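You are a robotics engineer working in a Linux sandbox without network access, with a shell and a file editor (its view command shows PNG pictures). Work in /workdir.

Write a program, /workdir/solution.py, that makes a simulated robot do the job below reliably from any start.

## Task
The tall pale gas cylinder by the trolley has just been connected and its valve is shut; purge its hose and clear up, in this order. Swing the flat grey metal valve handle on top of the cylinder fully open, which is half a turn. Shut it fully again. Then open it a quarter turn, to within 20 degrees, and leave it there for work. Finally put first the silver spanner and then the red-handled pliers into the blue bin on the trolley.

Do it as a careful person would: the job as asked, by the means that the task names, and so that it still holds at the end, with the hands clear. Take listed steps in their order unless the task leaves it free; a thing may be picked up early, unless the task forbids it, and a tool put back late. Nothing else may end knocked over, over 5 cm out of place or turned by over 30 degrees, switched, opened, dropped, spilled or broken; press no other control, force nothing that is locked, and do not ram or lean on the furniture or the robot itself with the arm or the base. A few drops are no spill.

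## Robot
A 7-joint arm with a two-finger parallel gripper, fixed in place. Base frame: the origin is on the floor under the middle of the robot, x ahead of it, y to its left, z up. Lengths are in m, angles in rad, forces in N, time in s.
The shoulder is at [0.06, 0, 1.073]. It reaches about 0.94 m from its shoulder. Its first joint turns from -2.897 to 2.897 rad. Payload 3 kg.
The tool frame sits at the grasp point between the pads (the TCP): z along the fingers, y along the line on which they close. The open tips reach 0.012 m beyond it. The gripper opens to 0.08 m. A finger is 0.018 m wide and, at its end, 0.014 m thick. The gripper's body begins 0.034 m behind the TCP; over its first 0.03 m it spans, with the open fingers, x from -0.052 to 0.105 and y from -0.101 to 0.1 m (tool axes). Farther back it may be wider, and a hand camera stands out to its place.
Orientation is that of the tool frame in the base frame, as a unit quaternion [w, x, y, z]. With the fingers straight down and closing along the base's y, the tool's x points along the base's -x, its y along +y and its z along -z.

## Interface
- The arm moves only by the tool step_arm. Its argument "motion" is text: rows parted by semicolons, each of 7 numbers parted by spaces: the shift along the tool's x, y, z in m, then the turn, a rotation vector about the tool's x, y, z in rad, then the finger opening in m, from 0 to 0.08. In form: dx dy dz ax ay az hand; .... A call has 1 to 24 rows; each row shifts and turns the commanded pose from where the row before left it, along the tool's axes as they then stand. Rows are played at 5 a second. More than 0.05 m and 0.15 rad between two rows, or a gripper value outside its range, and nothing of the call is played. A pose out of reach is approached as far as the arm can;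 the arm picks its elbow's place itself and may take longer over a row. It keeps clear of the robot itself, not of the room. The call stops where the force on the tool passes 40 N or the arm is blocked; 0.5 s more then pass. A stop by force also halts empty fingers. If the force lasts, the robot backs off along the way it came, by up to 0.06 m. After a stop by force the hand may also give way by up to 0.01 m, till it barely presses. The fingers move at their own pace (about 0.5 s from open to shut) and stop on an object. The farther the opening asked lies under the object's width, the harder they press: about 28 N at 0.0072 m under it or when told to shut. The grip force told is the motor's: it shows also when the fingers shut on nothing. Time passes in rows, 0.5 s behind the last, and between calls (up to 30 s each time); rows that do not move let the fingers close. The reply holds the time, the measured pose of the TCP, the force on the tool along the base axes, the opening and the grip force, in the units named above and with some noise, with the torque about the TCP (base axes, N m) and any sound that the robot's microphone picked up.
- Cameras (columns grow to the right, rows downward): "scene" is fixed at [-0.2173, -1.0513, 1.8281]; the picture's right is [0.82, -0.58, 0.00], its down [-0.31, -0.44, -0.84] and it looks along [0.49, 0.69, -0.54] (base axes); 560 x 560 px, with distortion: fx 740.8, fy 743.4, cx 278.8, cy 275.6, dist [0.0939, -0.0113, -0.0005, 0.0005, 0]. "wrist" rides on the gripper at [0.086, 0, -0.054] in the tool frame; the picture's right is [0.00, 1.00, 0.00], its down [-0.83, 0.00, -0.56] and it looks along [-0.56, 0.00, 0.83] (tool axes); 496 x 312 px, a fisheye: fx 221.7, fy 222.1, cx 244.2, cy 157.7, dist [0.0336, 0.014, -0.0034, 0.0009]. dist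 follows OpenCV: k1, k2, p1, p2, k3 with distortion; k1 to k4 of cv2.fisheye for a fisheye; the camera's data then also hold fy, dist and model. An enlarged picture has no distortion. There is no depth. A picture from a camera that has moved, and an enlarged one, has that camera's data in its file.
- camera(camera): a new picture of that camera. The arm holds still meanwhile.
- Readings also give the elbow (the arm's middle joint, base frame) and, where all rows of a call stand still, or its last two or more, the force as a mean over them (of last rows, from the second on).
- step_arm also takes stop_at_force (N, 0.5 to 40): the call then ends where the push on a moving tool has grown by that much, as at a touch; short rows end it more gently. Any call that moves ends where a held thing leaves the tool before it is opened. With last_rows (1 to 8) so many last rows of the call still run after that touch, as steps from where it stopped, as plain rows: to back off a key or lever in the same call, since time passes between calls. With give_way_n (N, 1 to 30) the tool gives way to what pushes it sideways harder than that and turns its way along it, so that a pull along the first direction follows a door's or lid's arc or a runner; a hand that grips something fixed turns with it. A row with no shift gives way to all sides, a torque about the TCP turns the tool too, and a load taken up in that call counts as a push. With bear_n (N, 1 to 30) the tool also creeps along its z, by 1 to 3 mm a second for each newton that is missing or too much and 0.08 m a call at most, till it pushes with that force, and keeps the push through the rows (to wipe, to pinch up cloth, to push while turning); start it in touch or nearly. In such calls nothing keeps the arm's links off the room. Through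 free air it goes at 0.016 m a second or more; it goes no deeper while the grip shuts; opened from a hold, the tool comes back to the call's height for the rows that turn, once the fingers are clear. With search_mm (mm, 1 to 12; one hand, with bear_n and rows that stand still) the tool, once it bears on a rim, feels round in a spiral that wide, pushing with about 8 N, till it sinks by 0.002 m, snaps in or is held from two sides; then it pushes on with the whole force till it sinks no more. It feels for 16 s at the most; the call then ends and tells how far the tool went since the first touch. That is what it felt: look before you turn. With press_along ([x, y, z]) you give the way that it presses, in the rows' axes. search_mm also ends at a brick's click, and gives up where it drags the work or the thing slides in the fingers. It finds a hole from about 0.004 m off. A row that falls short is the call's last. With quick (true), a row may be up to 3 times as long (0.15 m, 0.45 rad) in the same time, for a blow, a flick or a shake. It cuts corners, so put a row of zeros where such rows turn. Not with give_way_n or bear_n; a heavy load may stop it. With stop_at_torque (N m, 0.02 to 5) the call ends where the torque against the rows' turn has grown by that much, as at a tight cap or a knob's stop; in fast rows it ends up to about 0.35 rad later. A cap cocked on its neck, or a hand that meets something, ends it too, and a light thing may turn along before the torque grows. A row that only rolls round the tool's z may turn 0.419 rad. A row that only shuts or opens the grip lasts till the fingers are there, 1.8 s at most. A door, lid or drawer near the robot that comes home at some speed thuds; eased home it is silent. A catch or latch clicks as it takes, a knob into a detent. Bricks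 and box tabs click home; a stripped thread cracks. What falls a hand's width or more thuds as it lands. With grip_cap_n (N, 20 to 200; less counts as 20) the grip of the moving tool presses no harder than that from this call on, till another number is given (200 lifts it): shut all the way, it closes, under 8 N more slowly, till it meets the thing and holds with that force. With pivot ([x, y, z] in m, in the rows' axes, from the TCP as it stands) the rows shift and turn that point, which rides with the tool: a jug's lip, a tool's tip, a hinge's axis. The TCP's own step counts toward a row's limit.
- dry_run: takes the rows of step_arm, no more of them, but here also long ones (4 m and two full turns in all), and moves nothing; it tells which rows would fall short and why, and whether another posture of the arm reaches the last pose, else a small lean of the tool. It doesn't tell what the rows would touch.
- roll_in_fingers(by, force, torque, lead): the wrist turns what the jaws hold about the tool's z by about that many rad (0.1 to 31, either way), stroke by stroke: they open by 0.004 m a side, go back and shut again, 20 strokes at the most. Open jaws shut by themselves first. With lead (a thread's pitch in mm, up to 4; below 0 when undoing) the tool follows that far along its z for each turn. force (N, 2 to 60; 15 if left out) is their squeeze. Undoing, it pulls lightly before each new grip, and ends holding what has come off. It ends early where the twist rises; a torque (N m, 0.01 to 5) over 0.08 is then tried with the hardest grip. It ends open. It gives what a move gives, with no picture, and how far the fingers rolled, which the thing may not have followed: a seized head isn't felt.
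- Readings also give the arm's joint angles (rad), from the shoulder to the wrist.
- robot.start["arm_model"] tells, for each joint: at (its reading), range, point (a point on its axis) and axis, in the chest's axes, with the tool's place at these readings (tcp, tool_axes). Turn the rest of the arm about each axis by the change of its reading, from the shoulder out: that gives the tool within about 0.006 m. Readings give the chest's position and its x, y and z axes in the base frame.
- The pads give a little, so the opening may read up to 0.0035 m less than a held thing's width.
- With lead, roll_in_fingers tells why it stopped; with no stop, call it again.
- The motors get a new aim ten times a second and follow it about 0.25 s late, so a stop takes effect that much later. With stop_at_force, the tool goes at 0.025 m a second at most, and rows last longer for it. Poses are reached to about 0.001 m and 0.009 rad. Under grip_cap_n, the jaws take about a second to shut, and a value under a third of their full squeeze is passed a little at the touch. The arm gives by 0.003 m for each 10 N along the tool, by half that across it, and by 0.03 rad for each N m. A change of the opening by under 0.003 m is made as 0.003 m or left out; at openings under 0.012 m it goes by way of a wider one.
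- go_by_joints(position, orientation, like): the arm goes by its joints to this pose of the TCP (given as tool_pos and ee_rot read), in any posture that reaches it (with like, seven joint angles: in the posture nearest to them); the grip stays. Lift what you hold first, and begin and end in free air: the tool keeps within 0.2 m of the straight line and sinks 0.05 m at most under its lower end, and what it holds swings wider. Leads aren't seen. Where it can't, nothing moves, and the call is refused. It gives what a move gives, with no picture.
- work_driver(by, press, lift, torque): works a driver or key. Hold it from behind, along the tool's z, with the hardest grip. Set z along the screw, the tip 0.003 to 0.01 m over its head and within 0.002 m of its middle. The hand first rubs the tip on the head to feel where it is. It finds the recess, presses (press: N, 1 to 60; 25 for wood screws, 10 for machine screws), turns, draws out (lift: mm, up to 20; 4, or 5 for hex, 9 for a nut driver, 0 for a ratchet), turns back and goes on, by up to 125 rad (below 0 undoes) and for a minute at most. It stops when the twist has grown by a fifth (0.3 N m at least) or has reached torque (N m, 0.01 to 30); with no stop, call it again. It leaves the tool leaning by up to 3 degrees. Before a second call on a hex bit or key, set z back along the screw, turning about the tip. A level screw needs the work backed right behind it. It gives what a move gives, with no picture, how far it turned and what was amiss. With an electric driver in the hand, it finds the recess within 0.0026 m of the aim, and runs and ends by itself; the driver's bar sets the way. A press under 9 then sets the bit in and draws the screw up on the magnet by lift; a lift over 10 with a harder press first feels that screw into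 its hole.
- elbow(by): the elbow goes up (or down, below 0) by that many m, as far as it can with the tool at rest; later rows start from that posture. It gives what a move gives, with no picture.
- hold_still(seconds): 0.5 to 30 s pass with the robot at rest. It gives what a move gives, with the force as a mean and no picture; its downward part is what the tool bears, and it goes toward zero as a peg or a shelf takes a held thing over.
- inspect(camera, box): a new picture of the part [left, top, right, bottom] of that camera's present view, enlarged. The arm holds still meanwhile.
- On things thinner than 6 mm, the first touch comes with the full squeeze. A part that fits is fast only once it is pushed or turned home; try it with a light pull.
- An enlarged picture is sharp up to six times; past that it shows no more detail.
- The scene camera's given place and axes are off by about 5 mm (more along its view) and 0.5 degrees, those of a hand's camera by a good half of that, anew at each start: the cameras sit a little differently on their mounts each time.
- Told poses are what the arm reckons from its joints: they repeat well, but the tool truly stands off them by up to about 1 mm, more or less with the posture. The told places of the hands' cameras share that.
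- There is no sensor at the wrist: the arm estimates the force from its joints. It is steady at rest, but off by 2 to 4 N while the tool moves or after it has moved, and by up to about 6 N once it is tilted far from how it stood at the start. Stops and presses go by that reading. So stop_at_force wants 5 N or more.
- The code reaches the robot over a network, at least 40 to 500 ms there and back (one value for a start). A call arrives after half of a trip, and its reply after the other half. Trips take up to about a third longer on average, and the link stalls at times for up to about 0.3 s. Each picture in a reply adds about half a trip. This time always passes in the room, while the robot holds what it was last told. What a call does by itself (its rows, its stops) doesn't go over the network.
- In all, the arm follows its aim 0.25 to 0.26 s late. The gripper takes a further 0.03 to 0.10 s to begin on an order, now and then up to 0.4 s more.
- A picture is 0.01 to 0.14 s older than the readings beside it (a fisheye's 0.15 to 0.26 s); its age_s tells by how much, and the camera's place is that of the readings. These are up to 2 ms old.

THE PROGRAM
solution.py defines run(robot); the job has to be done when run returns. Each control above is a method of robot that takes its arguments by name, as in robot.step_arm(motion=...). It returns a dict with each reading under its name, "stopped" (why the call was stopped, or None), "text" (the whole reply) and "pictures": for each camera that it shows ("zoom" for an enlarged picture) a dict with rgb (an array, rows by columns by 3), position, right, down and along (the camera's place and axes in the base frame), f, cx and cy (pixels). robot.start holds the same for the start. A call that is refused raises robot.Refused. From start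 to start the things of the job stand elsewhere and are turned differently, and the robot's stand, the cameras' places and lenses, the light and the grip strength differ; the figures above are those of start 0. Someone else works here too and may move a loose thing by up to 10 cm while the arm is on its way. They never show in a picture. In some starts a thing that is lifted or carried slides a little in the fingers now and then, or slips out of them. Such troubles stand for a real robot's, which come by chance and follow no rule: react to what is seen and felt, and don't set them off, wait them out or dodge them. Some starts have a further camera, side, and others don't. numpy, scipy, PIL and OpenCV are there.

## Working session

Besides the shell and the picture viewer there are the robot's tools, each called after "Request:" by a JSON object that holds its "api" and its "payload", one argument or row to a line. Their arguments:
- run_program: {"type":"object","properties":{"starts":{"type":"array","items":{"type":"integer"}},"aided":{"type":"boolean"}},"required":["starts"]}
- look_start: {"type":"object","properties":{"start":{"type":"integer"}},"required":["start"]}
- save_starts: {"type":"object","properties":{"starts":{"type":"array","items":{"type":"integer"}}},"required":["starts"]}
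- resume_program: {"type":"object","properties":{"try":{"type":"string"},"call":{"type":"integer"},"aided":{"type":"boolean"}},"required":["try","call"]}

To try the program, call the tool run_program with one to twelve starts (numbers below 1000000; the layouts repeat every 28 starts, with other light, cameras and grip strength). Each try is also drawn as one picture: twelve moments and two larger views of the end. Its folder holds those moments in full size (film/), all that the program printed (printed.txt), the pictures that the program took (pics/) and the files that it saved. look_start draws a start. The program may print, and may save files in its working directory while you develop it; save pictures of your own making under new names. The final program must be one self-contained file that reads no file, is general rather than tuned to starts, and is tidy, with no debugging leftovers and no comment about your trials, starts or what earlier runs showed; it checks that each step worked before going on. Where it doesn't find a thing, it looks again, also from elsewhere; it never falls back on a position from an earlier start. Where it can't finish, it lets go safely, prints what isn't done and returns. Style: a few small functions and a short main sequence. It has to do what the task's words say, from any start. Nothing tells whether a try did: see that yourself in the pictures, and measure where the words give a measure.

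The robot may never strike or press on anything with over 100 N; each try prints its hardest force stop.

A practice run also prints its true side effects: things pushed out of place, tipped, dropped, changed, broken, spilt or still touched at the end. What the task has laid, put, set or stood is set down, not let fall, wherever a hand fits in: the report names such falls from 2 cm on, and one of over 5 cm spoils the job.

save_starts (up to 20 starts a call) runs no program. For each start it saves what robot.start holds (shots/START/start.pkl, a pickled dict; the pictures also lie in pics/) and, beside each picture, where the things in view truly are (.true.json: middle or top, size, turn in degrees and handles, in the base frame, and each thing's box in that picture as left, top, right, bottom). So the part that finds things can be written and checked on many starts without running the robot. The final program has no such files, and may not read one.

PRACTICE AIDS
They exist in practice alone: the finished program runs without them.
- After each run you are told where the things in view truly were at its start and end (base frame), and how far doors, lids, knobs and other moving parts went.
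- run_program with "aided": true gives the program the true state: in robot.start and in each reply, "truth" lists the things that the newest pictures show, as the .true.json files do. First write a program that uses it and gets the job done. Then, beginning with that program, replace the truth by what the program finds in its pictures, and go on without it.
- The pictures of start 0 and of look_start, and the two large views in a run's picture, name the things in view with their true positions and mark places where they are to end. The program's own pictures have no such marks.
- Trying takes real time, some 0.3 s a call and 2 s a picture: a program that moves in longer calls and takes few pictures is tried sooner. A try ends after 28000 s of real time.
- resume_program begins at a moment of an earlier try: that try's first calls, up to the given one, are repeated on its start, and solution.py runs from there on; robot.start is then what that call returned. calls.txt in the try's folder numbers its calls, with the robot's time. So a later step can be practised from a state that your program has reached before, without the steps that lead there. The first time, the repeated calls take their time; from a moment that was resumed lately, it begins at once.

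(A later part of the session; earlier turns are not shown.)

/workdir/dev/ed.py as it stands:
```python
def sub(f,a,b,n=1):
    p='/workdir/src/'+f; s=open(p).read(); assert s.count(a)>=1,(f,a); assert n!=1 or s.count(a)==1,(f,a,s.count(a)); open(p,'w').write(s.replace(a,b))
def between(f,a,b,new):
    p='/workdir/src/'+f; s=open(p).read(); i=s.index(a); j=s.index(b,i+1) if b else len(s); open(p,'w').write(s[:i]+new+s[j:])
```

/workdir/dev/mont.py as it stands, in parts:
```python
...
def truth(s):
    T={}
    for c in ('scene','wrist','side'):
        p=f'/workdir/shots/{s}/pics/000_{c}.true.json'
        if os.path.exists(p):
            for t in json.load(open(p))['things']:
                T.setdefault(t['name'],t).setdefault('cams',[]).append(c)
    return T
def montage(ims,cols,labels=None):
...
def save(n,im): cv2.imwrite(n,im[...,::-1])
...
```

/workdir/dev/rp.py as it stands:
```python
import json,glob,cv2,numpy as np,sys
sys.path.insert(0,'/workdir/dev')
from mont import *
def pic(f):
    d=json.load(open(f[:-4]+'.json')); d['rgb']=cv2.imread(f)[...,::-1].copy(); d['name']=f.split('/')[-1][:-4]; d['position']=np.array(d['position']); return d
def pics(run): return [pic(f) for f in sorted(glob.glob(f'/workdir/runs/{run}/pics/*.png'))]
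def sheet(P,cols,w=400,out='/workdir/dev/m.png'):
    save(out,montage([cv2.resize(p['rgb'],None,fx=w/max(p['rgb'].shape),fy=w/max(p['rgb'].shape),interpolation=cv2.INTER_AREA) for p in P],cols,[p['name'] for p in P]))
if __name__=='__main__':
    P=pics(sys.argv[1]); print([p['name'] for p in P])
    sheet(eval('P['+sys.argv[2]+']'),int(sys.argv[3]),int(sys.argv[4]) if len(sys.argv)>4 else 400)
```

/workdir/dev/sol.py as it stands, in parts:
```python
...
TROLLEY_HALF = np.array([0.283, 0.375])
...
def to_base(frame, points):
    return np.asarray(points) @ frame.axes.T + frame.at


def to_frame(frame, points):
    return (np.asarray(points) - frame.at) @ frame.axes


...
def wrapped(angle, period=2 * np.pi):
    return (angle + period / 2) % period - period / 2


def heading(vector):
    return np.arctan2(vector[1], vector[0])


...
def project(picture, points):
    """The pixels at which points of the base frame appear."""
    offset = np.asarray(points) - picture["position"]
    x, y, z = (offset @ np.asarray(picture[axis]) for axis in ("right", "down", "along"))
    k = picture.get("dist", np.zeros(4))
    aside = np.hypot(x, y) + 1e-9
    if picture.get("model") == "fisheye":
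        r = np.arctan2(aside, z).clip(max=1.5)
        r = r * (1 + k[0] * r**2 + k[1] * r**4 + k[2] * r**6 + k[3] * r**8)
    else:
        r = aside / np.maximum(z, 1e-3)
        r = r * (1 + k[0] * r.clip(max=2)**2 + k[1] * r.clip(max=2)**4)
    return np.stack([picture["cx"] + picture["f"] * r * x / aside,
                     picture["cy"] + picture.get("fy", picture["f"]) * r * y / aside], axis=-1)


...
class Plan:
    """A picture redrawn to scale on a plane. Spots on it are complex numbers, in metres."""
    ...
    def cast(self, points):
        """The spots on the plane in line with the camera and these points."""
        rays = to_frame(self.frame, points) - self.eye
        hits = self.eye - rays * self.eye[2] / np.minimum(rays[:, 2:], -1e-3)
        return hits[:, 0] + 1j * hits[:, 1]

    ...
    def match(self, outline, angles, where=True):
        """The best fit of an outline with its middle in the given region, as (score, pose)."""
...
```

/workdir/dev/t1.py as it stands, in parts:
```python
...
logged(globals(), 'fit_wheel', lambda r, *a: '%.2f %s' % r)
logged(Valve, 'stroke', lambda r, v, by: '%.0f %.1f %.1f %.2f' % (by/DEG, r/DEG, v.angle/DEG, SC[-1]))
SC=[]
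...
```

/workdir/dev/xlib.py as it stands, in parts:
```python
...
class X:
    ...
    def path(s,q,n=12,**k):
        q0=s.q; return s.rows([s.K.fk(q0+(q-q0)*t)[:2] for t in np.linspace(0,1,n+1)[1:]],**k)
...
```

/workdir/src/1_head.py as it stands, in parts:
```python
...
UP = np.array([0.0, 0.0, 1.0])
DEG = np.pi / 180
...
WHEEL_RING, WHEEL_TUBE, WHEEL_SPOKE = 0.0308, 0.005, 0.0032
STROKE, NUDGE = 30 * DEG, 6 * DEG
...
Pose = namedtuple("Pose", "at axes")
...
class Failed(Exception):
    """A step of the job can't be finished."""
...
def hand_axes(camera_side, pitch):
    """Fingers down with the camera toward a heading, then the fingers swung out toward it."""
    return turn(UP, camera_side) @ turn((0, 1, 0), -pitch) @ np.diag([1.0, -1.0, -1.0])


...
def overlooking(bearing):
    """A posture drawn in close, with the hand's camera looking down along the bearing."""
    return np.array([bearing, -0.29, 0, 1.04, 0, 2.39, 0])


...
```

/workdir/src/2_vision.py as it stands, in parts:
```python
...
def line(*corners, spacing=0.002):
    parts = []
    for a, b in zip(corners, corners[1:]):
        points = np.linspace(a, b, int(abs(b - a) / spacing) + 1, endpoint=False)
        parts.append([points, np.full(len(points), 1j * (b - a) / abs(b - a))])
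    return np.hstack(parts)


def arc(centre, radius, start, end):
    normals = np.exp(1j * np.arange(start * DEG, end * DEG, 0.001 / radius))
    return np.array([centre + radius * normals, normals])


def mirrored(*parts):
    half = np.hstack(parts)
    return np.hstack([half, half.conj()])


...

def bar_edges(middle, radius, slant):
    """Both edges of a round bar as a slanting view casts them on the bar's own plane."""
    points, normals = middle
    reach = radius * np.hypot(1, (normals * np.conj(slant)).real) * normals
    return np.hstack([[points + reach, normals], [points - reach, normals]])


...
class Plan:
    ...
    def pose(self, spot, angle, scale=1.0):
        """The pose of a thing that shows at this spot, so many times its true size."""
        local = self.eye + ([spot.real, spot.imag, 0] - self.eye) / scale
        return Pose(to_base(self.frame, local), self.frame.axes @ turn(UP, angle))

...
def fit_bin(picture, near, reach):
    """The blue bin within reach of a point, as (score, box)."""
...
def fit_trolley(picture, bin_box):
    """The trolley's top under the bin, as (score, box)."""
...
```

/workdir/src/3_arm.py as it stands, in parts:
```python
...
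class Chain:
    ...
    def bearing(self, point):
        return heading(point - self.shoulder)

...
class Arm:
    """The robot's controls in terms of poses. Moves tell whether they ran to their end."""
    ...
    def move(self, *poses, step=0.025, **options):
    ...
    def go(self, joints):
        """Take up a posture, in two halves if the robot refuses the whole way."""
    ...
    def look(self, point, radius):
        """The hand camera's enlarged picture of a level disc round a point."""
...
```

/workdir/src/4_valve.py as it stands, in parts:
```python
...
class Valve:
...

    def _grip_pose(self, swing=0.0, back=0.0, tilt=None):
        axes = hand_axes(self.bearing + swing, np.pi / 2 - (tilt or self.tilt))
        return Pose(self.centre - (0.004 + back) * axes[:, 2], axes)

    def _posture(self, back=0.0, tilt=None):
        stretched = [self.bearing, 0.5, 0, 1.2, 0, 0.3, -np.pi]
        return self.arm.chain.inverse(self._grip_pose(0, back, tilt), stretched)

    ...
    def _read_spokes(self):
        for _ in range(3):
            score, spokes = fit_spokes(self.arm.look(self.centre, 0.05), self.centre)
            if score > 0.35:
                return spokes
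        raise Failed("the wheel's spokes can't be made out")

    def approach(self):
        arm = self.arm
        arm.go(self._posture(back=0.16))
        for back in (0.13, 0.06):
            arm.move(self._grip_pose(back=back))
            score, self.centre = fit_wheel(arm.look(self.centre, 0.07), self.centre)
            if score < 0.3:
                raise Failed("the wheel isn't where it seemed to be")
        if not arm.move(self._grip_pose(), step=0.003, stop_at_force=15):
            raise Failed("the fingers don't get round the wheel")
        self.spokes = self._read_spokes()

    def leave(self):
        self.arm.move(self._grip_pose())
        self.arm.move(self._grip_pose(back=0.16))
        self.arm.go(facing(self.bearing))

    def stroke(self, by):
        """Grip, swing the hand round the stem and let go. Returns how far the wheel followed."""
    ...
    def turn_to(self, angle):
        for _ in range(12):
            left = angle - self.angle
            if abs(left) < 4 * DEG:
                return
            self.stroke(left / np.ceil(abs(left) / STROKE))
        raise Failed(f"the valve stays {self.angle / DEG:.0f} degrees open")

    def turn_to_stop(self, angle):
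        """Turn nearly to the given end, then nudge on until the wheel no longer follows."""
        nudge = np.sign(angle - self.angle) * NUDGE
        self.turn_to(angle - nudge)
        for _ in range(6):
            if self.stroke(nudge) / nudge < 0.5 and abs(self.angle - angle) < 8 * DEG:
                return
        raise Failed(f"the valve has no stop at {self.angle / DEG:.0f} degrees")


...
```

Request:
{"api": "run_program", "payload": {
  "starts": [4,13,23,25]
}}

```text
start 4: the program ran to its end; ended at 230 s after 149 calls; force stops 0; side effects: none; picture: runs/011_start4/film.png
truly, at the start (base frame, m): gas cylinder valve middle [0.894, 0.25, 1.391], turned to 0.0 degrees (shut 0.0, open 180.0); spanner middle [0.42, 0.49, 0.853], turned -143.0 degrees; parts bin middle [0.19, 0.572, 0.911], turned 64.0 degrees; pliers middle [0.349, 0.356, 0.857], turned -180.0 degrees
truly, at the end (base frame, m): gas cylinder valve middle [0.894, 0.25, 1.391], turned to 89.0 degrees (shut 0.0, open 180.0); spanner middle [0.42, 0.49, 0.853], turned -143.0 degrees; parts bin middle [0.19, 0.572, 0.911], turned 64.0 degrees; pliers middle [0.349, 0.356, 0.857], turned -180.0 degrees
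truly, parts that move: gas cylinder valve turns from 0 (shut) to 180 (open) degrees: 0 at the start, 0 to 180 on the way, 89 at the end
fit_wheel 0.63 [0.9043 0.2616 1.3857]
fit_wheel 0.63 [0.8919 0.2518 1.3939]
fit_wheel 0.54 [0.8918 0.2512 1.3938]
stroke 29 30.1 30.1 0.75
stroke 29 28.1 58.2 0.81
stroke 29 29.6 87.7 0.75
stroke 29 28.5 116.2 0.76
stroke 29 27.7 144.0 0.81
stroke 15 15.6 159.6 0.73
stroke 14 13.7 173.3 0.78
stroke 6 5.3 178.6 0.77
stroke 6 2.1 180.7 0.77
stroke -29 -29.9 150.9 0.77
stroke -29 -29.1 121.7 0.78
stroke -29 -27.8 93.9 0.78
stroke -29 -29.0 64.9 0.71
stroke -29 -29.4 35.5 0.77
stroke -30 -28.8 6.7 0.78
stroke -6 -5.9 0.8 0.77
stroke -6 -0.8 0.0 0.77
stroke 30 31.6 31.6 0.75
stroke 29 28.3 59.9 0.80
stroke 15 15.2 75.2 0.73
stroke 15 14.5 89.7 0.78

start 13: the program ran to its end; ended at 228 s after 149 calls; force stops 0; side effects: none; picture: runs/011_start13/film.png
truly, at the start (base frame, m): gas cylinder valve middle [0.668, -0.456, 1.391], turned to 0.0 degrees (shut 0.0, open 180.0); spanner middle [0.703, 0.218, 0.853], turned 133.0 degrees; parts bin middle [0.534, 0.424, 0.911], turned 28.0 degrees; pliers middle [0.53, 0.082, 0.857], turned 126.0 degrees
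truly, at the end (base frame, m): gas cylinder valve middle [0.668, -0.456, 1.391], turned to 89.2 degrees (shut 0.0, open 180.0); spanner middle [0.703, 0.218, 0.853], turned 133.0 degrees; parts bin middle [0.534, 0.424, 0.911], turned 28.0 degrees; pliers middle [0.53, 0.082, 0.857], turned 126.0 degrees
truly, parts that move: gas cylinder valve turns from 0 (shut) to 180 (open) degrees: 0 at the start, 0 to 180 on the way, 89.2 at the end
fit_wheel 0.64 [ 0.6758 -0.4633  1.3824]
fit_wheel 0.65 [ 0.6671 -0.4551  1.3904]
fit_wheel 0.61 [ 0.6667 -0.4551  1.3915]
stroke 29 24.8 24.8 0.70
stroke 30 30.0 54.8 0.69
stroke 30 29.1 83.8 0.72
stroke 23 22.2 106.0 0.65
stroke 23 21.2 127.2 0.69
stroke 23 23.0 150.2 0.70
stroke 24 22.7 173.0 0.71
stroke 6 6.1 179.1 0.70
stroke 6 0.9 180.0 0.70
stroke -29 -28.9 151.1 0.70
stroke -29 -28.9 122.1 0.71
stroke -29 -28.1 94.0 0.65
stroke -29 -28.2 65.8 0.69
stroke -30 -30.8 35.0 0.70
stroke -29 -28.3 6.7 0.64
stroke -6 -4.9 1.8 0.68
stroke -6 -2.1 -0.3 0.69
stroke 23 20.5 20.2 0.69
stroke 23 22.9 43.1 0.69
stroke 23 23.0 66.1 0.71
stroke 24 22.8 88.9 0.71

start 23: the program ran to its end; ended at 222 s after 149 calls; force stops 0; side effects: none; picture: runs/011_start23/film.png
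truly, at the start (base frame, m): gas cylinder valve middle [0.526, -0.456, 1.391], turned to 0.0 degrees (shut 0.0, open 180.0); spanner middle [0.373, 0.228, 0.853], turned 163.0 degrees; parts bin middle [0.161, 0.325, 0.911], turned -134.0 degrees; pliers middle [0.368, 0.092, 0.857], turned 134.0 degrees
truly, at the end (base frame, m): gas cylinder valve middle [0.526, -0.456, 1.391], turned to 87.0 degrees (shut 0.0, open 180.0); spanner middle [0.373, 0.228, 0.853], turned 163.0 degrees; parts bin middle [0.161, 0.325, 0.911], turned -134.0 degrees; pliers middle [0.368, 0.092, 0.857], turned 134.0 degrees
truly, parts that move: gas cylinder valve turns from 0 (shut) to 180 (open) degrees: 0 at the start, 0 to 180 on the way, 87 at the end
fit_wheel 0.62 [ 0.5369 -0.467   1.3757]
fit_wheel 0.67 [ 0.5287 -0.4558  1.3913]
fit_wheel 0.67 [ 0.5283 -0.4553  1.393 ]
stroke 29 28.9 28.9 0.75
stroke 29 25.2 54.1 0.73
stroke 30 30.3 84.3 0.74
stroke 30 29.5 113.9 0.75
stroke 20 20.6 134.4 0.74
stroke 20 19.9 154.3 0.74
stroke 20 18.7 173.1 0.74
stroke 6 5.3 178.4 0.73
stroke 6 1.5 179.9 0.72
stroke -29 -30.1 149.9 0.73
stroke -29 -27.7 122.2 0.74
stroke -29 -28.3 93.9 0.72
stroke -29 -29.0 64.9 0.71
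stroke -29 -29.4 35.5 0.73
stroke -29 -29.1 6.4 0.72
stroke -6 -6.5 -0.0 0.71
stroke -6 0.0 -0.0 0.72
stroke 23 21.7 21.7 0.75
stroke 23 22.7 44.3 0.73
stroke 23 22.4 66.8 0.74
stroke 23 20.1 86.9 0.74

start 25: the program ran to its end; ended at 293 s after 161 calls; force stops 0; side effects: none; picture: runs/011_start25/film.png
truly, at the start (base frame, m): gas cylinder valve middle [0.844, 0.2, 1.391], turned to 0.0 degrees (shut 0.0, open 180.0); spanner middle [0.384, 0.361, 0.853], turned -4.0 degrees; parts bin middle [-0.006, 0.414, 0.911], turned 78.0 degrees; pliers middle [0.205, 0.346, 0.857], turned -121.0 degrees
truly, at the end (base frame, m): gas cylinder valve middle [0.844, 0.2, 1.391], turned to 89.2 degrees (shut 0.0, open 180.0); spanner middle [0.384, 0.361, 0.853], turned -4.0 degrees; parts bin middle [-0.006, 0.414, 0.911], turned 78.0 degrees; pliers middle [0.205, 0.346, 0.857], turned -121.0 degrees
truly, parts that move: gas cylinder valve turns from 0 (shut) to 180 (open) degrees: 0 at the start, 0 to 180 on the way, 89.2 at the end
fit_wheel 0.67 [0.8449 0.2021 1.3883]
fit_wheel 0.67 [0.8421 0.2004 1.3946]
fit_wheel 0.67 [0.8413 0.2004 1.3962]
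stroke 29 28.7 28.7 0.67
stroke 29 30.1 58.8 0.69
stroke 29 27.5 86.3 0.68
stroke 29 28.2 114.5 0.67
stroke 30 22.9 137.4 0.66
stroke 18 18.3 155.7 0.67
stroke 18 11.7 167.3 0.68
stroke 7 5.9 173.2 0.68
stroke 6 5.8 179.0 0.67
stroke 6 1.0 180.0 0.70
stroke -29 -29.2 150.8 0.69
stroke -29 -28.7 122.1 0.68
stroke -29 -28.4 93.7 0.68
stroke -29 -21.7 72.0 0.69
stroke -22 -21.3 50.7 0.70
stroke -22 -22.6 28.1 0.66
stroke -22 -23.1 5.0 0.66
stroke -6 -5.0 0.0 0.70
stroke -6 -0.0 0.0 0.67
stroke 30 29.5 29.5 0.66
stroke 20 20.2 49.7 0.69
stroke 20 14.9 64.6 0.64
stroke 25 24.5 89.1 0.69
```

```bash
cd /workdir && python3 - <<'E'
import sys; sys.path.insert(0,'dev')
from ed import *
between('4_valve.py','    def _grip_pose','    def _posture','''    def _grip_pose(self, swing=0.0, back=0.0, tilt=None):
        axes = hand_axes(self.bearing + swing, np.pi / 2 - (tilt or self.tilt))
        palm_gap = WHEEL_RING * np.cos(tilt or self.tilt) - 0.024
        return Pose(self.centre - (palm_gap + back) * axes[:, 2], axes)

''')
sub('4_valve.py','''        if not arm.move(self._grip_pose(), step=0.003, stop_at_force=15):
            raise Failed("the fingers don't get round the wheel")
        self.spokes = self._read_spokes()
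''','''        self.spokes = self._read_spokes()
        if not arm.move(self._grip_pose(), step=0.002, stop_at_force=12):
            short = np.linalg.norm(self._grip_pose().at - arm.pose.at)
            if short > 0.008:
                raise Failed("the fingers don't get round the wheel")
            self.centre = self.centre - (short + 0.004) * arm.pose.axes[:, 2]
''')
between('4_valve.py','        nudge = np.sign','        raise Failed(f"the valve has no stop','''        way = np.sign(angle - self.angle)
        self.turn_to(angle - way * NUDGE)
        for _ in range(8):
            nudge = way * max(NUDGE, way * (angle - self.angle) + NUDGE / 3)
            if self.stroke(nudge) / nudge < 0.5 and abs(self.angle - angle) < 3 * DEG:
                return
''')
sub('2_vision.py','def bar_edges','''def spanner_outline():
    return mirrored(arc(-0.078, 0.0107, 45, 180), arc(-0.078, 0.0073, 0, 180),
                    line(-0.069 + 0.007j, -0.02 + 0.0063j, 0.035 + 0.007j, 0.062 + 0.009j),
                    arc(0.077, 0.015, 40, 140))


def pliers_outline():
    return mirrored(line(-0.084 + 0.015j, -0.045 + 0.015j, -0.01 + 0.01j, 0.014 + 0.0065j),
                    arc(-0.083 + 0.021j, 0.006, 90, 270),
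                    line(-0.084 + 0.027j, -0.045 + 0.028j, -0.01 + 0.0255j, 0.014 + 0.0235j,
                         0.036 + 0.011j, 0.04 + 0.0125j, 0.075 + 0.0125j, 0.09 + 0.006j, 0.09))


def bar_edges''')
E
cat > dev/t2.py <<'E'


def run(robot):
    arm = Arm(robot)
    pic = robot.start['pictures']['wrist']
    _, b = fit_bin(pic, arm.pose.at, 0.7); _, t = fit_trolley(pic, b)
    arm.go(overlooking(arm.chain.bearing(t.at))); arm.look(t.at + .1*UP, .47); arm.look(b.at, .2)
E
dev/build.sh dev/t2.py
```

```text
(no output)
```

Request:
{"api": "run_program", "payload": {
  "starts": [28,29,31,33,34,35,36,37,38,39,40,42],
  "aided": true
}}

```text
start 28: the program ran to its end; ended at 6 s after 5 calls; force stops 0; side effects: none; picture: runs/012_start28/film.png
truly, at the start (base frame, m): gas cylinder valve middle [0.15, -0.744, 1.391], turned to 0.0 degrees (shut 0.0, open 180.0); spanner middle [0.549, -0.26, 0.853], turned 29.0 degrees; parts bin middle [0.403, 0.156, 0.911], turned -40.0 degrees; pliers middle [0.369, -0.274, 0.857], turned -107.0 degrees
truly, at the end (base frame, m): gas cylinder valve middle [0.15, -0.744, 1.391], turned to 0.0 degrees (shut 0.0, open 180.0); spanner middle [0.549, -0.26, 0.853], turned 29.0 degrees; parts bin middle [0.403, 0.156, 0.911], turned -40.0 degrees; pliers middle [0.369, -0.274, 0.857], turned -107.0 degrees
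truly, parts that move: gas cylinder valve turns from 0 (shut) to 180 (open) degrees: 0 at the start, 0 to 0 on the way, 0 at the end

start 29: the program ran to its end; ended at 5 s after 5 calls; force stops 0; side effects: none; picture: runs/012_start29/film.png
truly, at the start (base frame, m): gas cylinder valve middle [0.1, -0.844, 1.391], turned to 0.0 degrees (shut 0.0, open 180.0); spanner middle [0.574, -0.401, 0.853], turned -59.0 degrees; parts bin middle [0.536, -0.096, 0.911], turned -4.0 degrees; pliers middle [0.386, -0.329, 0.857], turned -58.0 degrees
truly, at the end (base frame, m): gas cylinder valve middle [0.1, -0.844, 1.391], turned to 0.0 degrees (shut 0.0, open 180.0); spanner middle [0.574, -0.401, 0.853], turned -59.0 degrees; parts bin middle [0.536, -0.096, 0.911], turned -4.0 degrees; pliers middle [0.386, -0.329, 0.857], turned -58.0 degrees
truly, parts that move: gas cylinder valve turns from 0 (shut) to 180 (open) degrees: 0 at the start, 0 to 0 on the way, 0 at the end

start 31: the program ran to its end; ended at 6 s after 5 calls; force stops 0; side effects: none; picture: runs/012_start31/film.png
truly, at the start (base frame, m): gas cylinder valve middle [0.794, 0.1, 1.391], turned to 0.0 degrees (shut 0.0, open 180.0); spanner middle [0.306, 0.463, 0.853], turned 173.0 degrees; parts bin middle [0.083, 0.692, 0.911], turned 62.0 degrees; pliers middle [0.044, 0.319, 0.857], turned 50.0 degrees
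truly, at the end (base frame, m): gas cylinder valve middle [0.794, 0.1, 1.391], turned to 0.0 degrees (shut 0.0, open 180.0); spanner middle [0.306, 0.463, 0.853], turned 173.0 degrees; parts bin middle [0.083, 0.692, 0.911], turned 62.0 degrees; pliers middle [0.044, 0.319, 0.857], turned 50.0 degrees
truly, parts that move: gas cylinder valve turns from 0 (shut) to 180 (open) degrees: 0 at the start, 0 to 0 on the way, 0 at the end

start 33: the program ran to its end; ended at 6 s after 5 calls; force stops 0; side effects: none; picture: runs/012_start33/film.png
truly, at the start (base frame, m): gas cylinder valve middle [0.703, -0.42, 1.391], turned to 0.0 degrees (shut 0.0, open 180.0); spanner middle [0.43, 0.088, 0.853], turned -130.0 degrees; parts bin middle [0.429, 0.401, 0.911], turned -76.0 degrees; pliers middle [0.622, 0.169, 0.857], turned 121.0 degrees
truly, at the end (base frame, m): gas cylinder valve middle [0.703, -0.42, 1.391], turned to 0.0 degrees (shut 0.0, open 180.0); spanner middle [0.43, 0.088, 0.853], turned -130.0 degrees; parts bin middle [0.429, 0.401, 0.911], turned -76.0 degrees; pliers middle [0.622, 0.169, 0.857], turned 121.0 degrees
truly, parts that move: gas cylinder valve turns from 0 (shut) to 180 (open) degrees: 0 at the start, 0 to 0 on the way, 0 at the end

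start 34: the program ran to its end; ended at 7 s after 5 calls; force stops 0; side effects: none; picture: runs/012_start34/film.png
truly, at the start (base frame, m): gas cylinder valve middle [0.15, -0.844, 1.391], turned to 0.0 degrees (shut 0.0, open 180.0); spanner middle [0.475, -0.349, 0.853], turned 63.0 degrees; parts bin middle [0.474, -0.014, 0.911], turned -133.0 degrees; pliers middle [0.36, -0.39, 0.857], turned 99.0 degrees
truly, at the end (base frame, m): gas cylinder valve middle [0.15, -0.844, 1.391], turned to 0.0 degrees (shut 0.0, open 180.0); spanner middle [0.475, -0.349, 0.853], turned 63.0 degrees; parts bin middle [0.474, -0.014, 0.911], turned -133.0 degrees; pliers middle [0.36, -0.39, 0.857], turned 99.0 degrees
truly, parts that move: gas cylinder valve turns from 0 (shut) to 180 (open) degrees: 0 at the start, 0 to 0 on the way, 0 at the end

start 35: the program ran to its end; ended at 7 s after 5 calls; force stops 0; side effects: none; picture: runs/012_start35/film.png
truly, at the start (base frame, m): gas cylinder valve middle [0.632, -0.42, 1.391], turned to 0.0 degrees (shut 0.0, open 180.0); spanner middle [0.406, 0.131, 0.853], turned -80.0 degrees; parts bin middle [0.306, 0.457, 0.911], turned 14.0 degrees; pliers middle [0.484, 0.231, 0.857], turned 156.0 degrees
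truly, at the end (base frame, m): gas cylinder valve middle [0.632, -0.42, 1.391], turned to 0.0 degrees (shut 0.0, open 180.0); spanner middle [0.406, 0.131, 0.853], turned -80.0 degrees; parts bin middle [0.306, 0.457, 0.911], turned 14.0 degrees; pliers middle [0.484, 0.231, 0.857], turned 156.0 degrees
truly, parts that move: gas cylinder valve turns from 0 (shut) to 180 (open) degrees: 0 at the start, 0 to 0 on the way, 0 at the end

start 36: the program ran to its end; ended at 7 s after 5 calls; force stops 0; side effects: none; picture: runs/012_start36/film.png
truly, at the start (base frame, m): gas cylinder valve middle [0.632, -0.42, 1.391], turned to 0.0 degrees (shut 0.0, open 180.0); spanner middle [0.704, 0.257, 0.853], turned -29.0 degrees; parts bin middle [0.412, 0.64, 0.911], turned -109.0 degrees; pliers middle [0.313, 0.344, 0.857], turned 101.0 degrees
truly, at the end (base frame, m): gas cylinder valve middle [0.632, -0.42, 1.391], turned to 0.0 degrees (shut 0.0, open 180.0); spanner middle [0.704, 0.257, 0.853], turned -29.0 degrees; parts bin middle [0.412, 0.64, 0.911], turned -109.0 degrees; pliers middle [0.313, 0.344, 0.857], turned 101.0 degrees
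truly, parts that move: gas cylinder valve turns from 0 (shut) to 180 (open) degrees: 0 at the start, 0 to 0 on the way, 0 at the end

start 37: the program ran to its end; ended at 8 s after 5 calls; force stops 0; side effects: none; picture: runs/012_start37/film.png
truly, at the start (base frame, m): gas cylinder valve middle [0.632, -0.42, 1.391], turned to 0.0 degrees (shut 0.0, open 180.0); spanner middle [0.573, 0.247, 0.853], turned -27.0 degrees; parts bin middle [0.252, 0.45, 0.911], turned 17.0 degrees; pliers middle [0.505, 0.114, 0.857], turned 56.0 degrees
truly, at the end (base frame, m): gas cylinder valve middle [0.632, -0.42, 1.391], turned to 0.0 degrees (shut 0.0, open 180.0); spanner middle [0.573, 0.247, 0.853], turned -27.0 degrees; parts bin middle [0.252, 0.45, 0.911], turned 17.0 degrees; pliers middle [0.505, 0.114, 0.857], turned 56.0 degrees
truly, parts that move: gas cylinder valve turns from 0 (shut) to 180 (open) degrees: 0 at the start, 0 to 0 on the way, 0 at the end

start 38: the program ran to its end; ended at 7 s after 5 calls; force stops 0; side effects: none; picture: runs/012_start38/film.png
truly, at the start (base frame, m): gas cylinder valve middle [0.632, -0.491, 1.391], turned to 0.0 degrees (shut 0.0, open 180.0); spanner middle [0.491, -0.004, 0.853], turned -45.0 degrees; parts bin middle [0.385, 0.477, 0.911], turned -50.0 degrees; pliers middle [0.441, 0.139, 0.857], turned 49.0 degrees
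truly, at the end (base frame, m): gas cylinder valve middle [0.632, -0.491, 1.391], turned to 0.0 degrees (shut 0.0, open 180.0); spanner middle [0.491, -0.004, 0.853], turned -45.0 degrees; parts bin middle [0.385, 0.477, 0.911], turned -50.0 degrees; pliers middle [0.441, 0.139, 0.857], turned 49.0 degrees
truly, parts that move: gas cylinder valve turns from 0 (shut) to 180 (open) degrees: 0 at the start, 0 to 0 on the way, 0 at the end

start 39: the program ran to its end; ended at 5 s after 5 calls; force stops 0; side effects: none; picture: runs/012_start39/film.png
truly, at the start (base frame, m): gas cylinder valve middle [0.668, -0.456, 1.391], turned to 0.0 degrees (shut 0.0, open 180.0); spanner middle [0.651, 0.245, 0.853], turned -14.0 degrees; parts bin middle [0.499, 0.537, 0.911], turned 65.0 degrees; pliers middle [0.412, 0.339, 0.857], turned 119.0 degrees
truly, at the end (base frame, m): gas cylinder valve middle [0.668, -0.456, 1.391], turned to 0.0 degrees (shut 0.0, open 180.0); spanner middle [0.651, 0.245, 0.853], turned -14.0 degrees; parts bin middle [0.499, 0.537, 0.911], turned 65.0 degrees; pliers middle [0.412, 0.339, 0.857], turned 119.0 degrees
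truly, parts that move: gas cylinder valve turns from 0 (shut) to 180 (open) degrees: 0 at the start, 0 to 0 on the way, 0 at the end

start 40: the program ran to its end; ended at 6 s after 5 calls; force stops 0; side effects: none; picture: runs/012_start40/film.png
truly, at the start (base frame, m): gas cylinder valve middle [0.703, -0.42, 1.391], turned to 0.0 degrees (shut 0.0, open 180.0); spanner middle [0.566, 0.044, 0.853], turned 152.0 degrees; parts bin middle [0.258, 0.445, 0.911], turned 158.0 degrees; pliers middle [0.38, 0.108, 0.857], turned -142.0 degrees
truly, at the end (base frame, m): gas cylinder valve middle [0.703, -0.42, 1.391], turned to 0.0 degrees (shut 0.0, open 180.0); spanner middle [0.566, 0.044, 0.853], turned 152.0 degrees; parts bin middle [0.258, 0.445, 0.911], turned 158.0 degrees; pliers middle [0.38, 0.108, 0.857], turned -142.0 degrees
truly, parts that move: gas cylinder valve turns from 0 (shut) to 180 (open) degrees: 0 at the start, 0 to 0 on the way, 0 at the end

start 42: the program ran to its end; ended at 8 s after 5 calls; force stops 0; side effects: none; picture: runs/012_start42/film.png
truly, at the start (base frame, m): gas cylinder valve middle [0.597, -0.456, 1.391], turned to 0.0 degrees (shut 0.0, open 180.0); spanner middle [0.619, 0.175, 0.853], turned 82.0 degrees; parts bin middle [0.339, 0.536, 0.911], turned -25.0 degrees; pliers middle [0.478, 0.231, 0.857], turned 44.0 degrees
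truly, at the end (base frame, m): gas cylinder valve middle [0.597, -0.456, 1.391], turned to 0.0 degrees (shut 0.0, open 180.0); spanner middle [0.619, 0.175, 0.853], turned 82.0 degrees; parts bin middle [0.339, 0.536, 0.911], turned -25.0 degrees; pliers middle [0.478, 0.231, 0.857], turned 44.0 degrees
truly, parts that move: gas cylinder valve turns from 0 (shut) to 180 (open) degrees: 0 at the start, 0 to 0 on the way, 0 at the end
```

```bash
cd /workdir && cat > dev/v1.py <<'E'
from rp import *
import sol,time; from sol import *
np.set_printoptions(precision=4,suppress=True,linewidth=200)
ims=[]
def draw(im,pl,pts,col):
    for z in pl.cast(pts)/pl.step+pl.middle*(1+1j):
        if 0<z.real<im.shape[1]-1 and 0<z.imag<im.shape[0]-1: im[int(round(z.imag)),int(round(z.real))]=col
def pts(o,pose): return to_base(pose,np.column_stack([o[0].real,o[0].imag,0*o[0].real]))
if __name__=='__main__':
  for run in sorted(glob.glob('/workdir/runs/01[012]_*'))[:1]+sorted(glob.glob('/workdir/runs/01[12]_*')):
    run=run.split('/')[-1]; s=int(run.split('start')[1]); T=truth(s%28)
    Z=[p for p in pics(run) if 'zoom' in p['name']]
    t0=time.time(); sb,b=fit_bin(Z[0],Z[0]['position'],.7); st,t=fit_trolley(Z[0],b); sb2,b2=fit_bin(Z[1],b.at,.1); t1=time.time()
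    e=lambda n,p,per=360:'%s %.0f'%(np.round((p.at-T[n]['centre'])[:2]*1000),wrapped(heading(p.axes[:,0])/DEG-T[n]['yaw'],per))
    pl=Plan(Z[0],t.at+.106*UP,.5,.0014)
    on=(np.abs(to_frame(t,pl.points))[...,:2]<TROLLEY_HALF).all(-1)
    s1,p1=pl.match(spanner_outline(),np.arange(0,360,3)*DEG,on); s2,p2=pl.match(pliers_outline(),np.arange(0,360,3)*DEG,on)
    print(s,'bin %.2f %s | %.2f %s | tr %.2f | sp %.2f %s | pl %.2f %s'%(sb,e('parts bin',b,180),sb2,e('parts bin',b2,180),st,s1,e('spanner',p1),s2,e('pliers',p2)),'%.1f %.1f'%(t1-t0,time.time()-t1))
    im=pl.rgb.astype(np.uint8); im[pl.blue]=im[pl.blue]//2+np.uint8([0,90,120]); im[pl.red]=(255,0,120)
    draw(im,pl,pts(spanner_outline(),p1),(0,255,0)); draw(im,pl,pts(pliers_outline(),p2),(255,255,0))
    ims.append(cv2.resize(im[60:-60,60:-60],(400,400),interpolation=cv2.INTER_AREA))
  save('/workdir/dev/m.png',montage(ims,5))
E
cd dev; python3 v1.py
```

```text
2 bin 0.29 [ 4. 11.] 5 | 0.37 [15.  8.] -1 | tr 0.69 | sp 0.67 [-0.  2.] 1 | pl 0.62 [-7. -2.] -1 1.4 9.2
13 bin 0.58 [-6.  3.] 0 | 0.64 [-5.  4.] -0 | tr 0.73 | sp 0.61 [-6.  3.] -0 | pl 0.63 [-10.   0.] -0 1.3 9.1
23 bin 0.57 [-1. -2.] -1 | 0.57 [-1. -1.] -1 | tr 0.71 | sp 0.67 [-1. -2.] -1 | pl 0.68 [-6. -8.] -0 1.3 8.7
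25 bin 0.60 [ 0. -2.] 1 | 0.61 [ 0. -1.] 1 | tr 0.71 | sp 0.61 [ 0. -0.] 1 | pl 0.67 [ 8. -6.] 0 1.3 8.5
4 bin 0.47 [ 1. -6.] 1 | 0.52 [ 1. -3.] 0 | tr 0.74 | sp 0.59 [ 5. -1.] 1 | pl 0.60 [  3. -11.] -1 1.3 8.6
28 bin 0.71 [-6. -5.] -1 | 0.73 [-5. -4.] -0 | tr 0.68 | sp 0.54 [-40. 542.] -69 | pl 0.71 [ -1. -14.] 1 1.3 8.6
29 bin 0.41 [-1.  4.] 1 | 0.42 [1. 5.] 1 | tr 0.71 | sp 0.48 [ 28. 430.] -124 | pl 0.66 [10.  9.] 0 1.3 8.5
31 bin 0.31 [ 1. -4.] 5 | 0.41 [-0. -8.] 0 | tr 0.61 | sp 0.60 [-2. -4.] 0 | pl 0.67 [-6.  4.] 0 1.2 8.6
33 bin 0.34 [24.  3.] -1 | 0.37 [23.  5.] 0 | tr 0.67 | sp 0.56 [ 8. -0.] 0 | pl 0.63 [ 6. -3.] -1 1.3 8.5
34 bin 0.68 [-2. -1.] 0 | 0.72 [-1. -2.] 0 | tr 0.71 | sp 0.57 [-2. -4.] 1 | pl 0.65 [525. -24.] 53 1.3 8.7
35 bin 0.33 [-1. 22.] -0 | 0.37 [ 2. 21.] -1 | tr 0.69 | sp 0.55 [4. 4.] -3 | pl 0.61 [2. 2.] -1 1.3 8.7
36 bin 0.39 [-4. -2.] 4 | 0.47 [-3. -6.] 0 | tr 0.65 | sp 0.54 [-4. -6.] -2 | pl 0.64 [-8. -4.] -0 1.3 8.6
37 bin 0.41 [-5. -1.] -1 | 0.40 [-8. 14.] -0 | tr 0.71 | sp 0.63 [-3. -3.] -3 | pl 0.65 [-8.  4.] -0 1.3 9.0
38 bin 0.46 [5. 5.] 0 | 0.62 [-1. -1.] -0 | tr 0.70 | sp 0.48 [-4. -3.] -0 | pl 0.63 [-7.  2.] -1 1.3 9.1
39 bin 0.42 [-5. -5.] -0 | 0.46 [-4. -2.] -0 | tr 0.75 | sp 0.64 [-2. -4.] -3 | pl 0.66 [-10.  -4.] -2 1.4 9.0
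40 bin 0.60 [ 7. 16.] -1 | 0.60 [ 7. 17.] -1 | tr 0.67 | sp 0.45 [ 1. -4.] 2 | pl 0.65 [ 5. -5.] 1 1.3 9.1
42 bin 0.66 [-2. -1.] -1 | 0.71 [-1.  1.] -1 | tr 0.71 | sp 0.56 [-2. -5.] 1 | pl 0.73 [-6.  3.] -0 1.4 9.2
```

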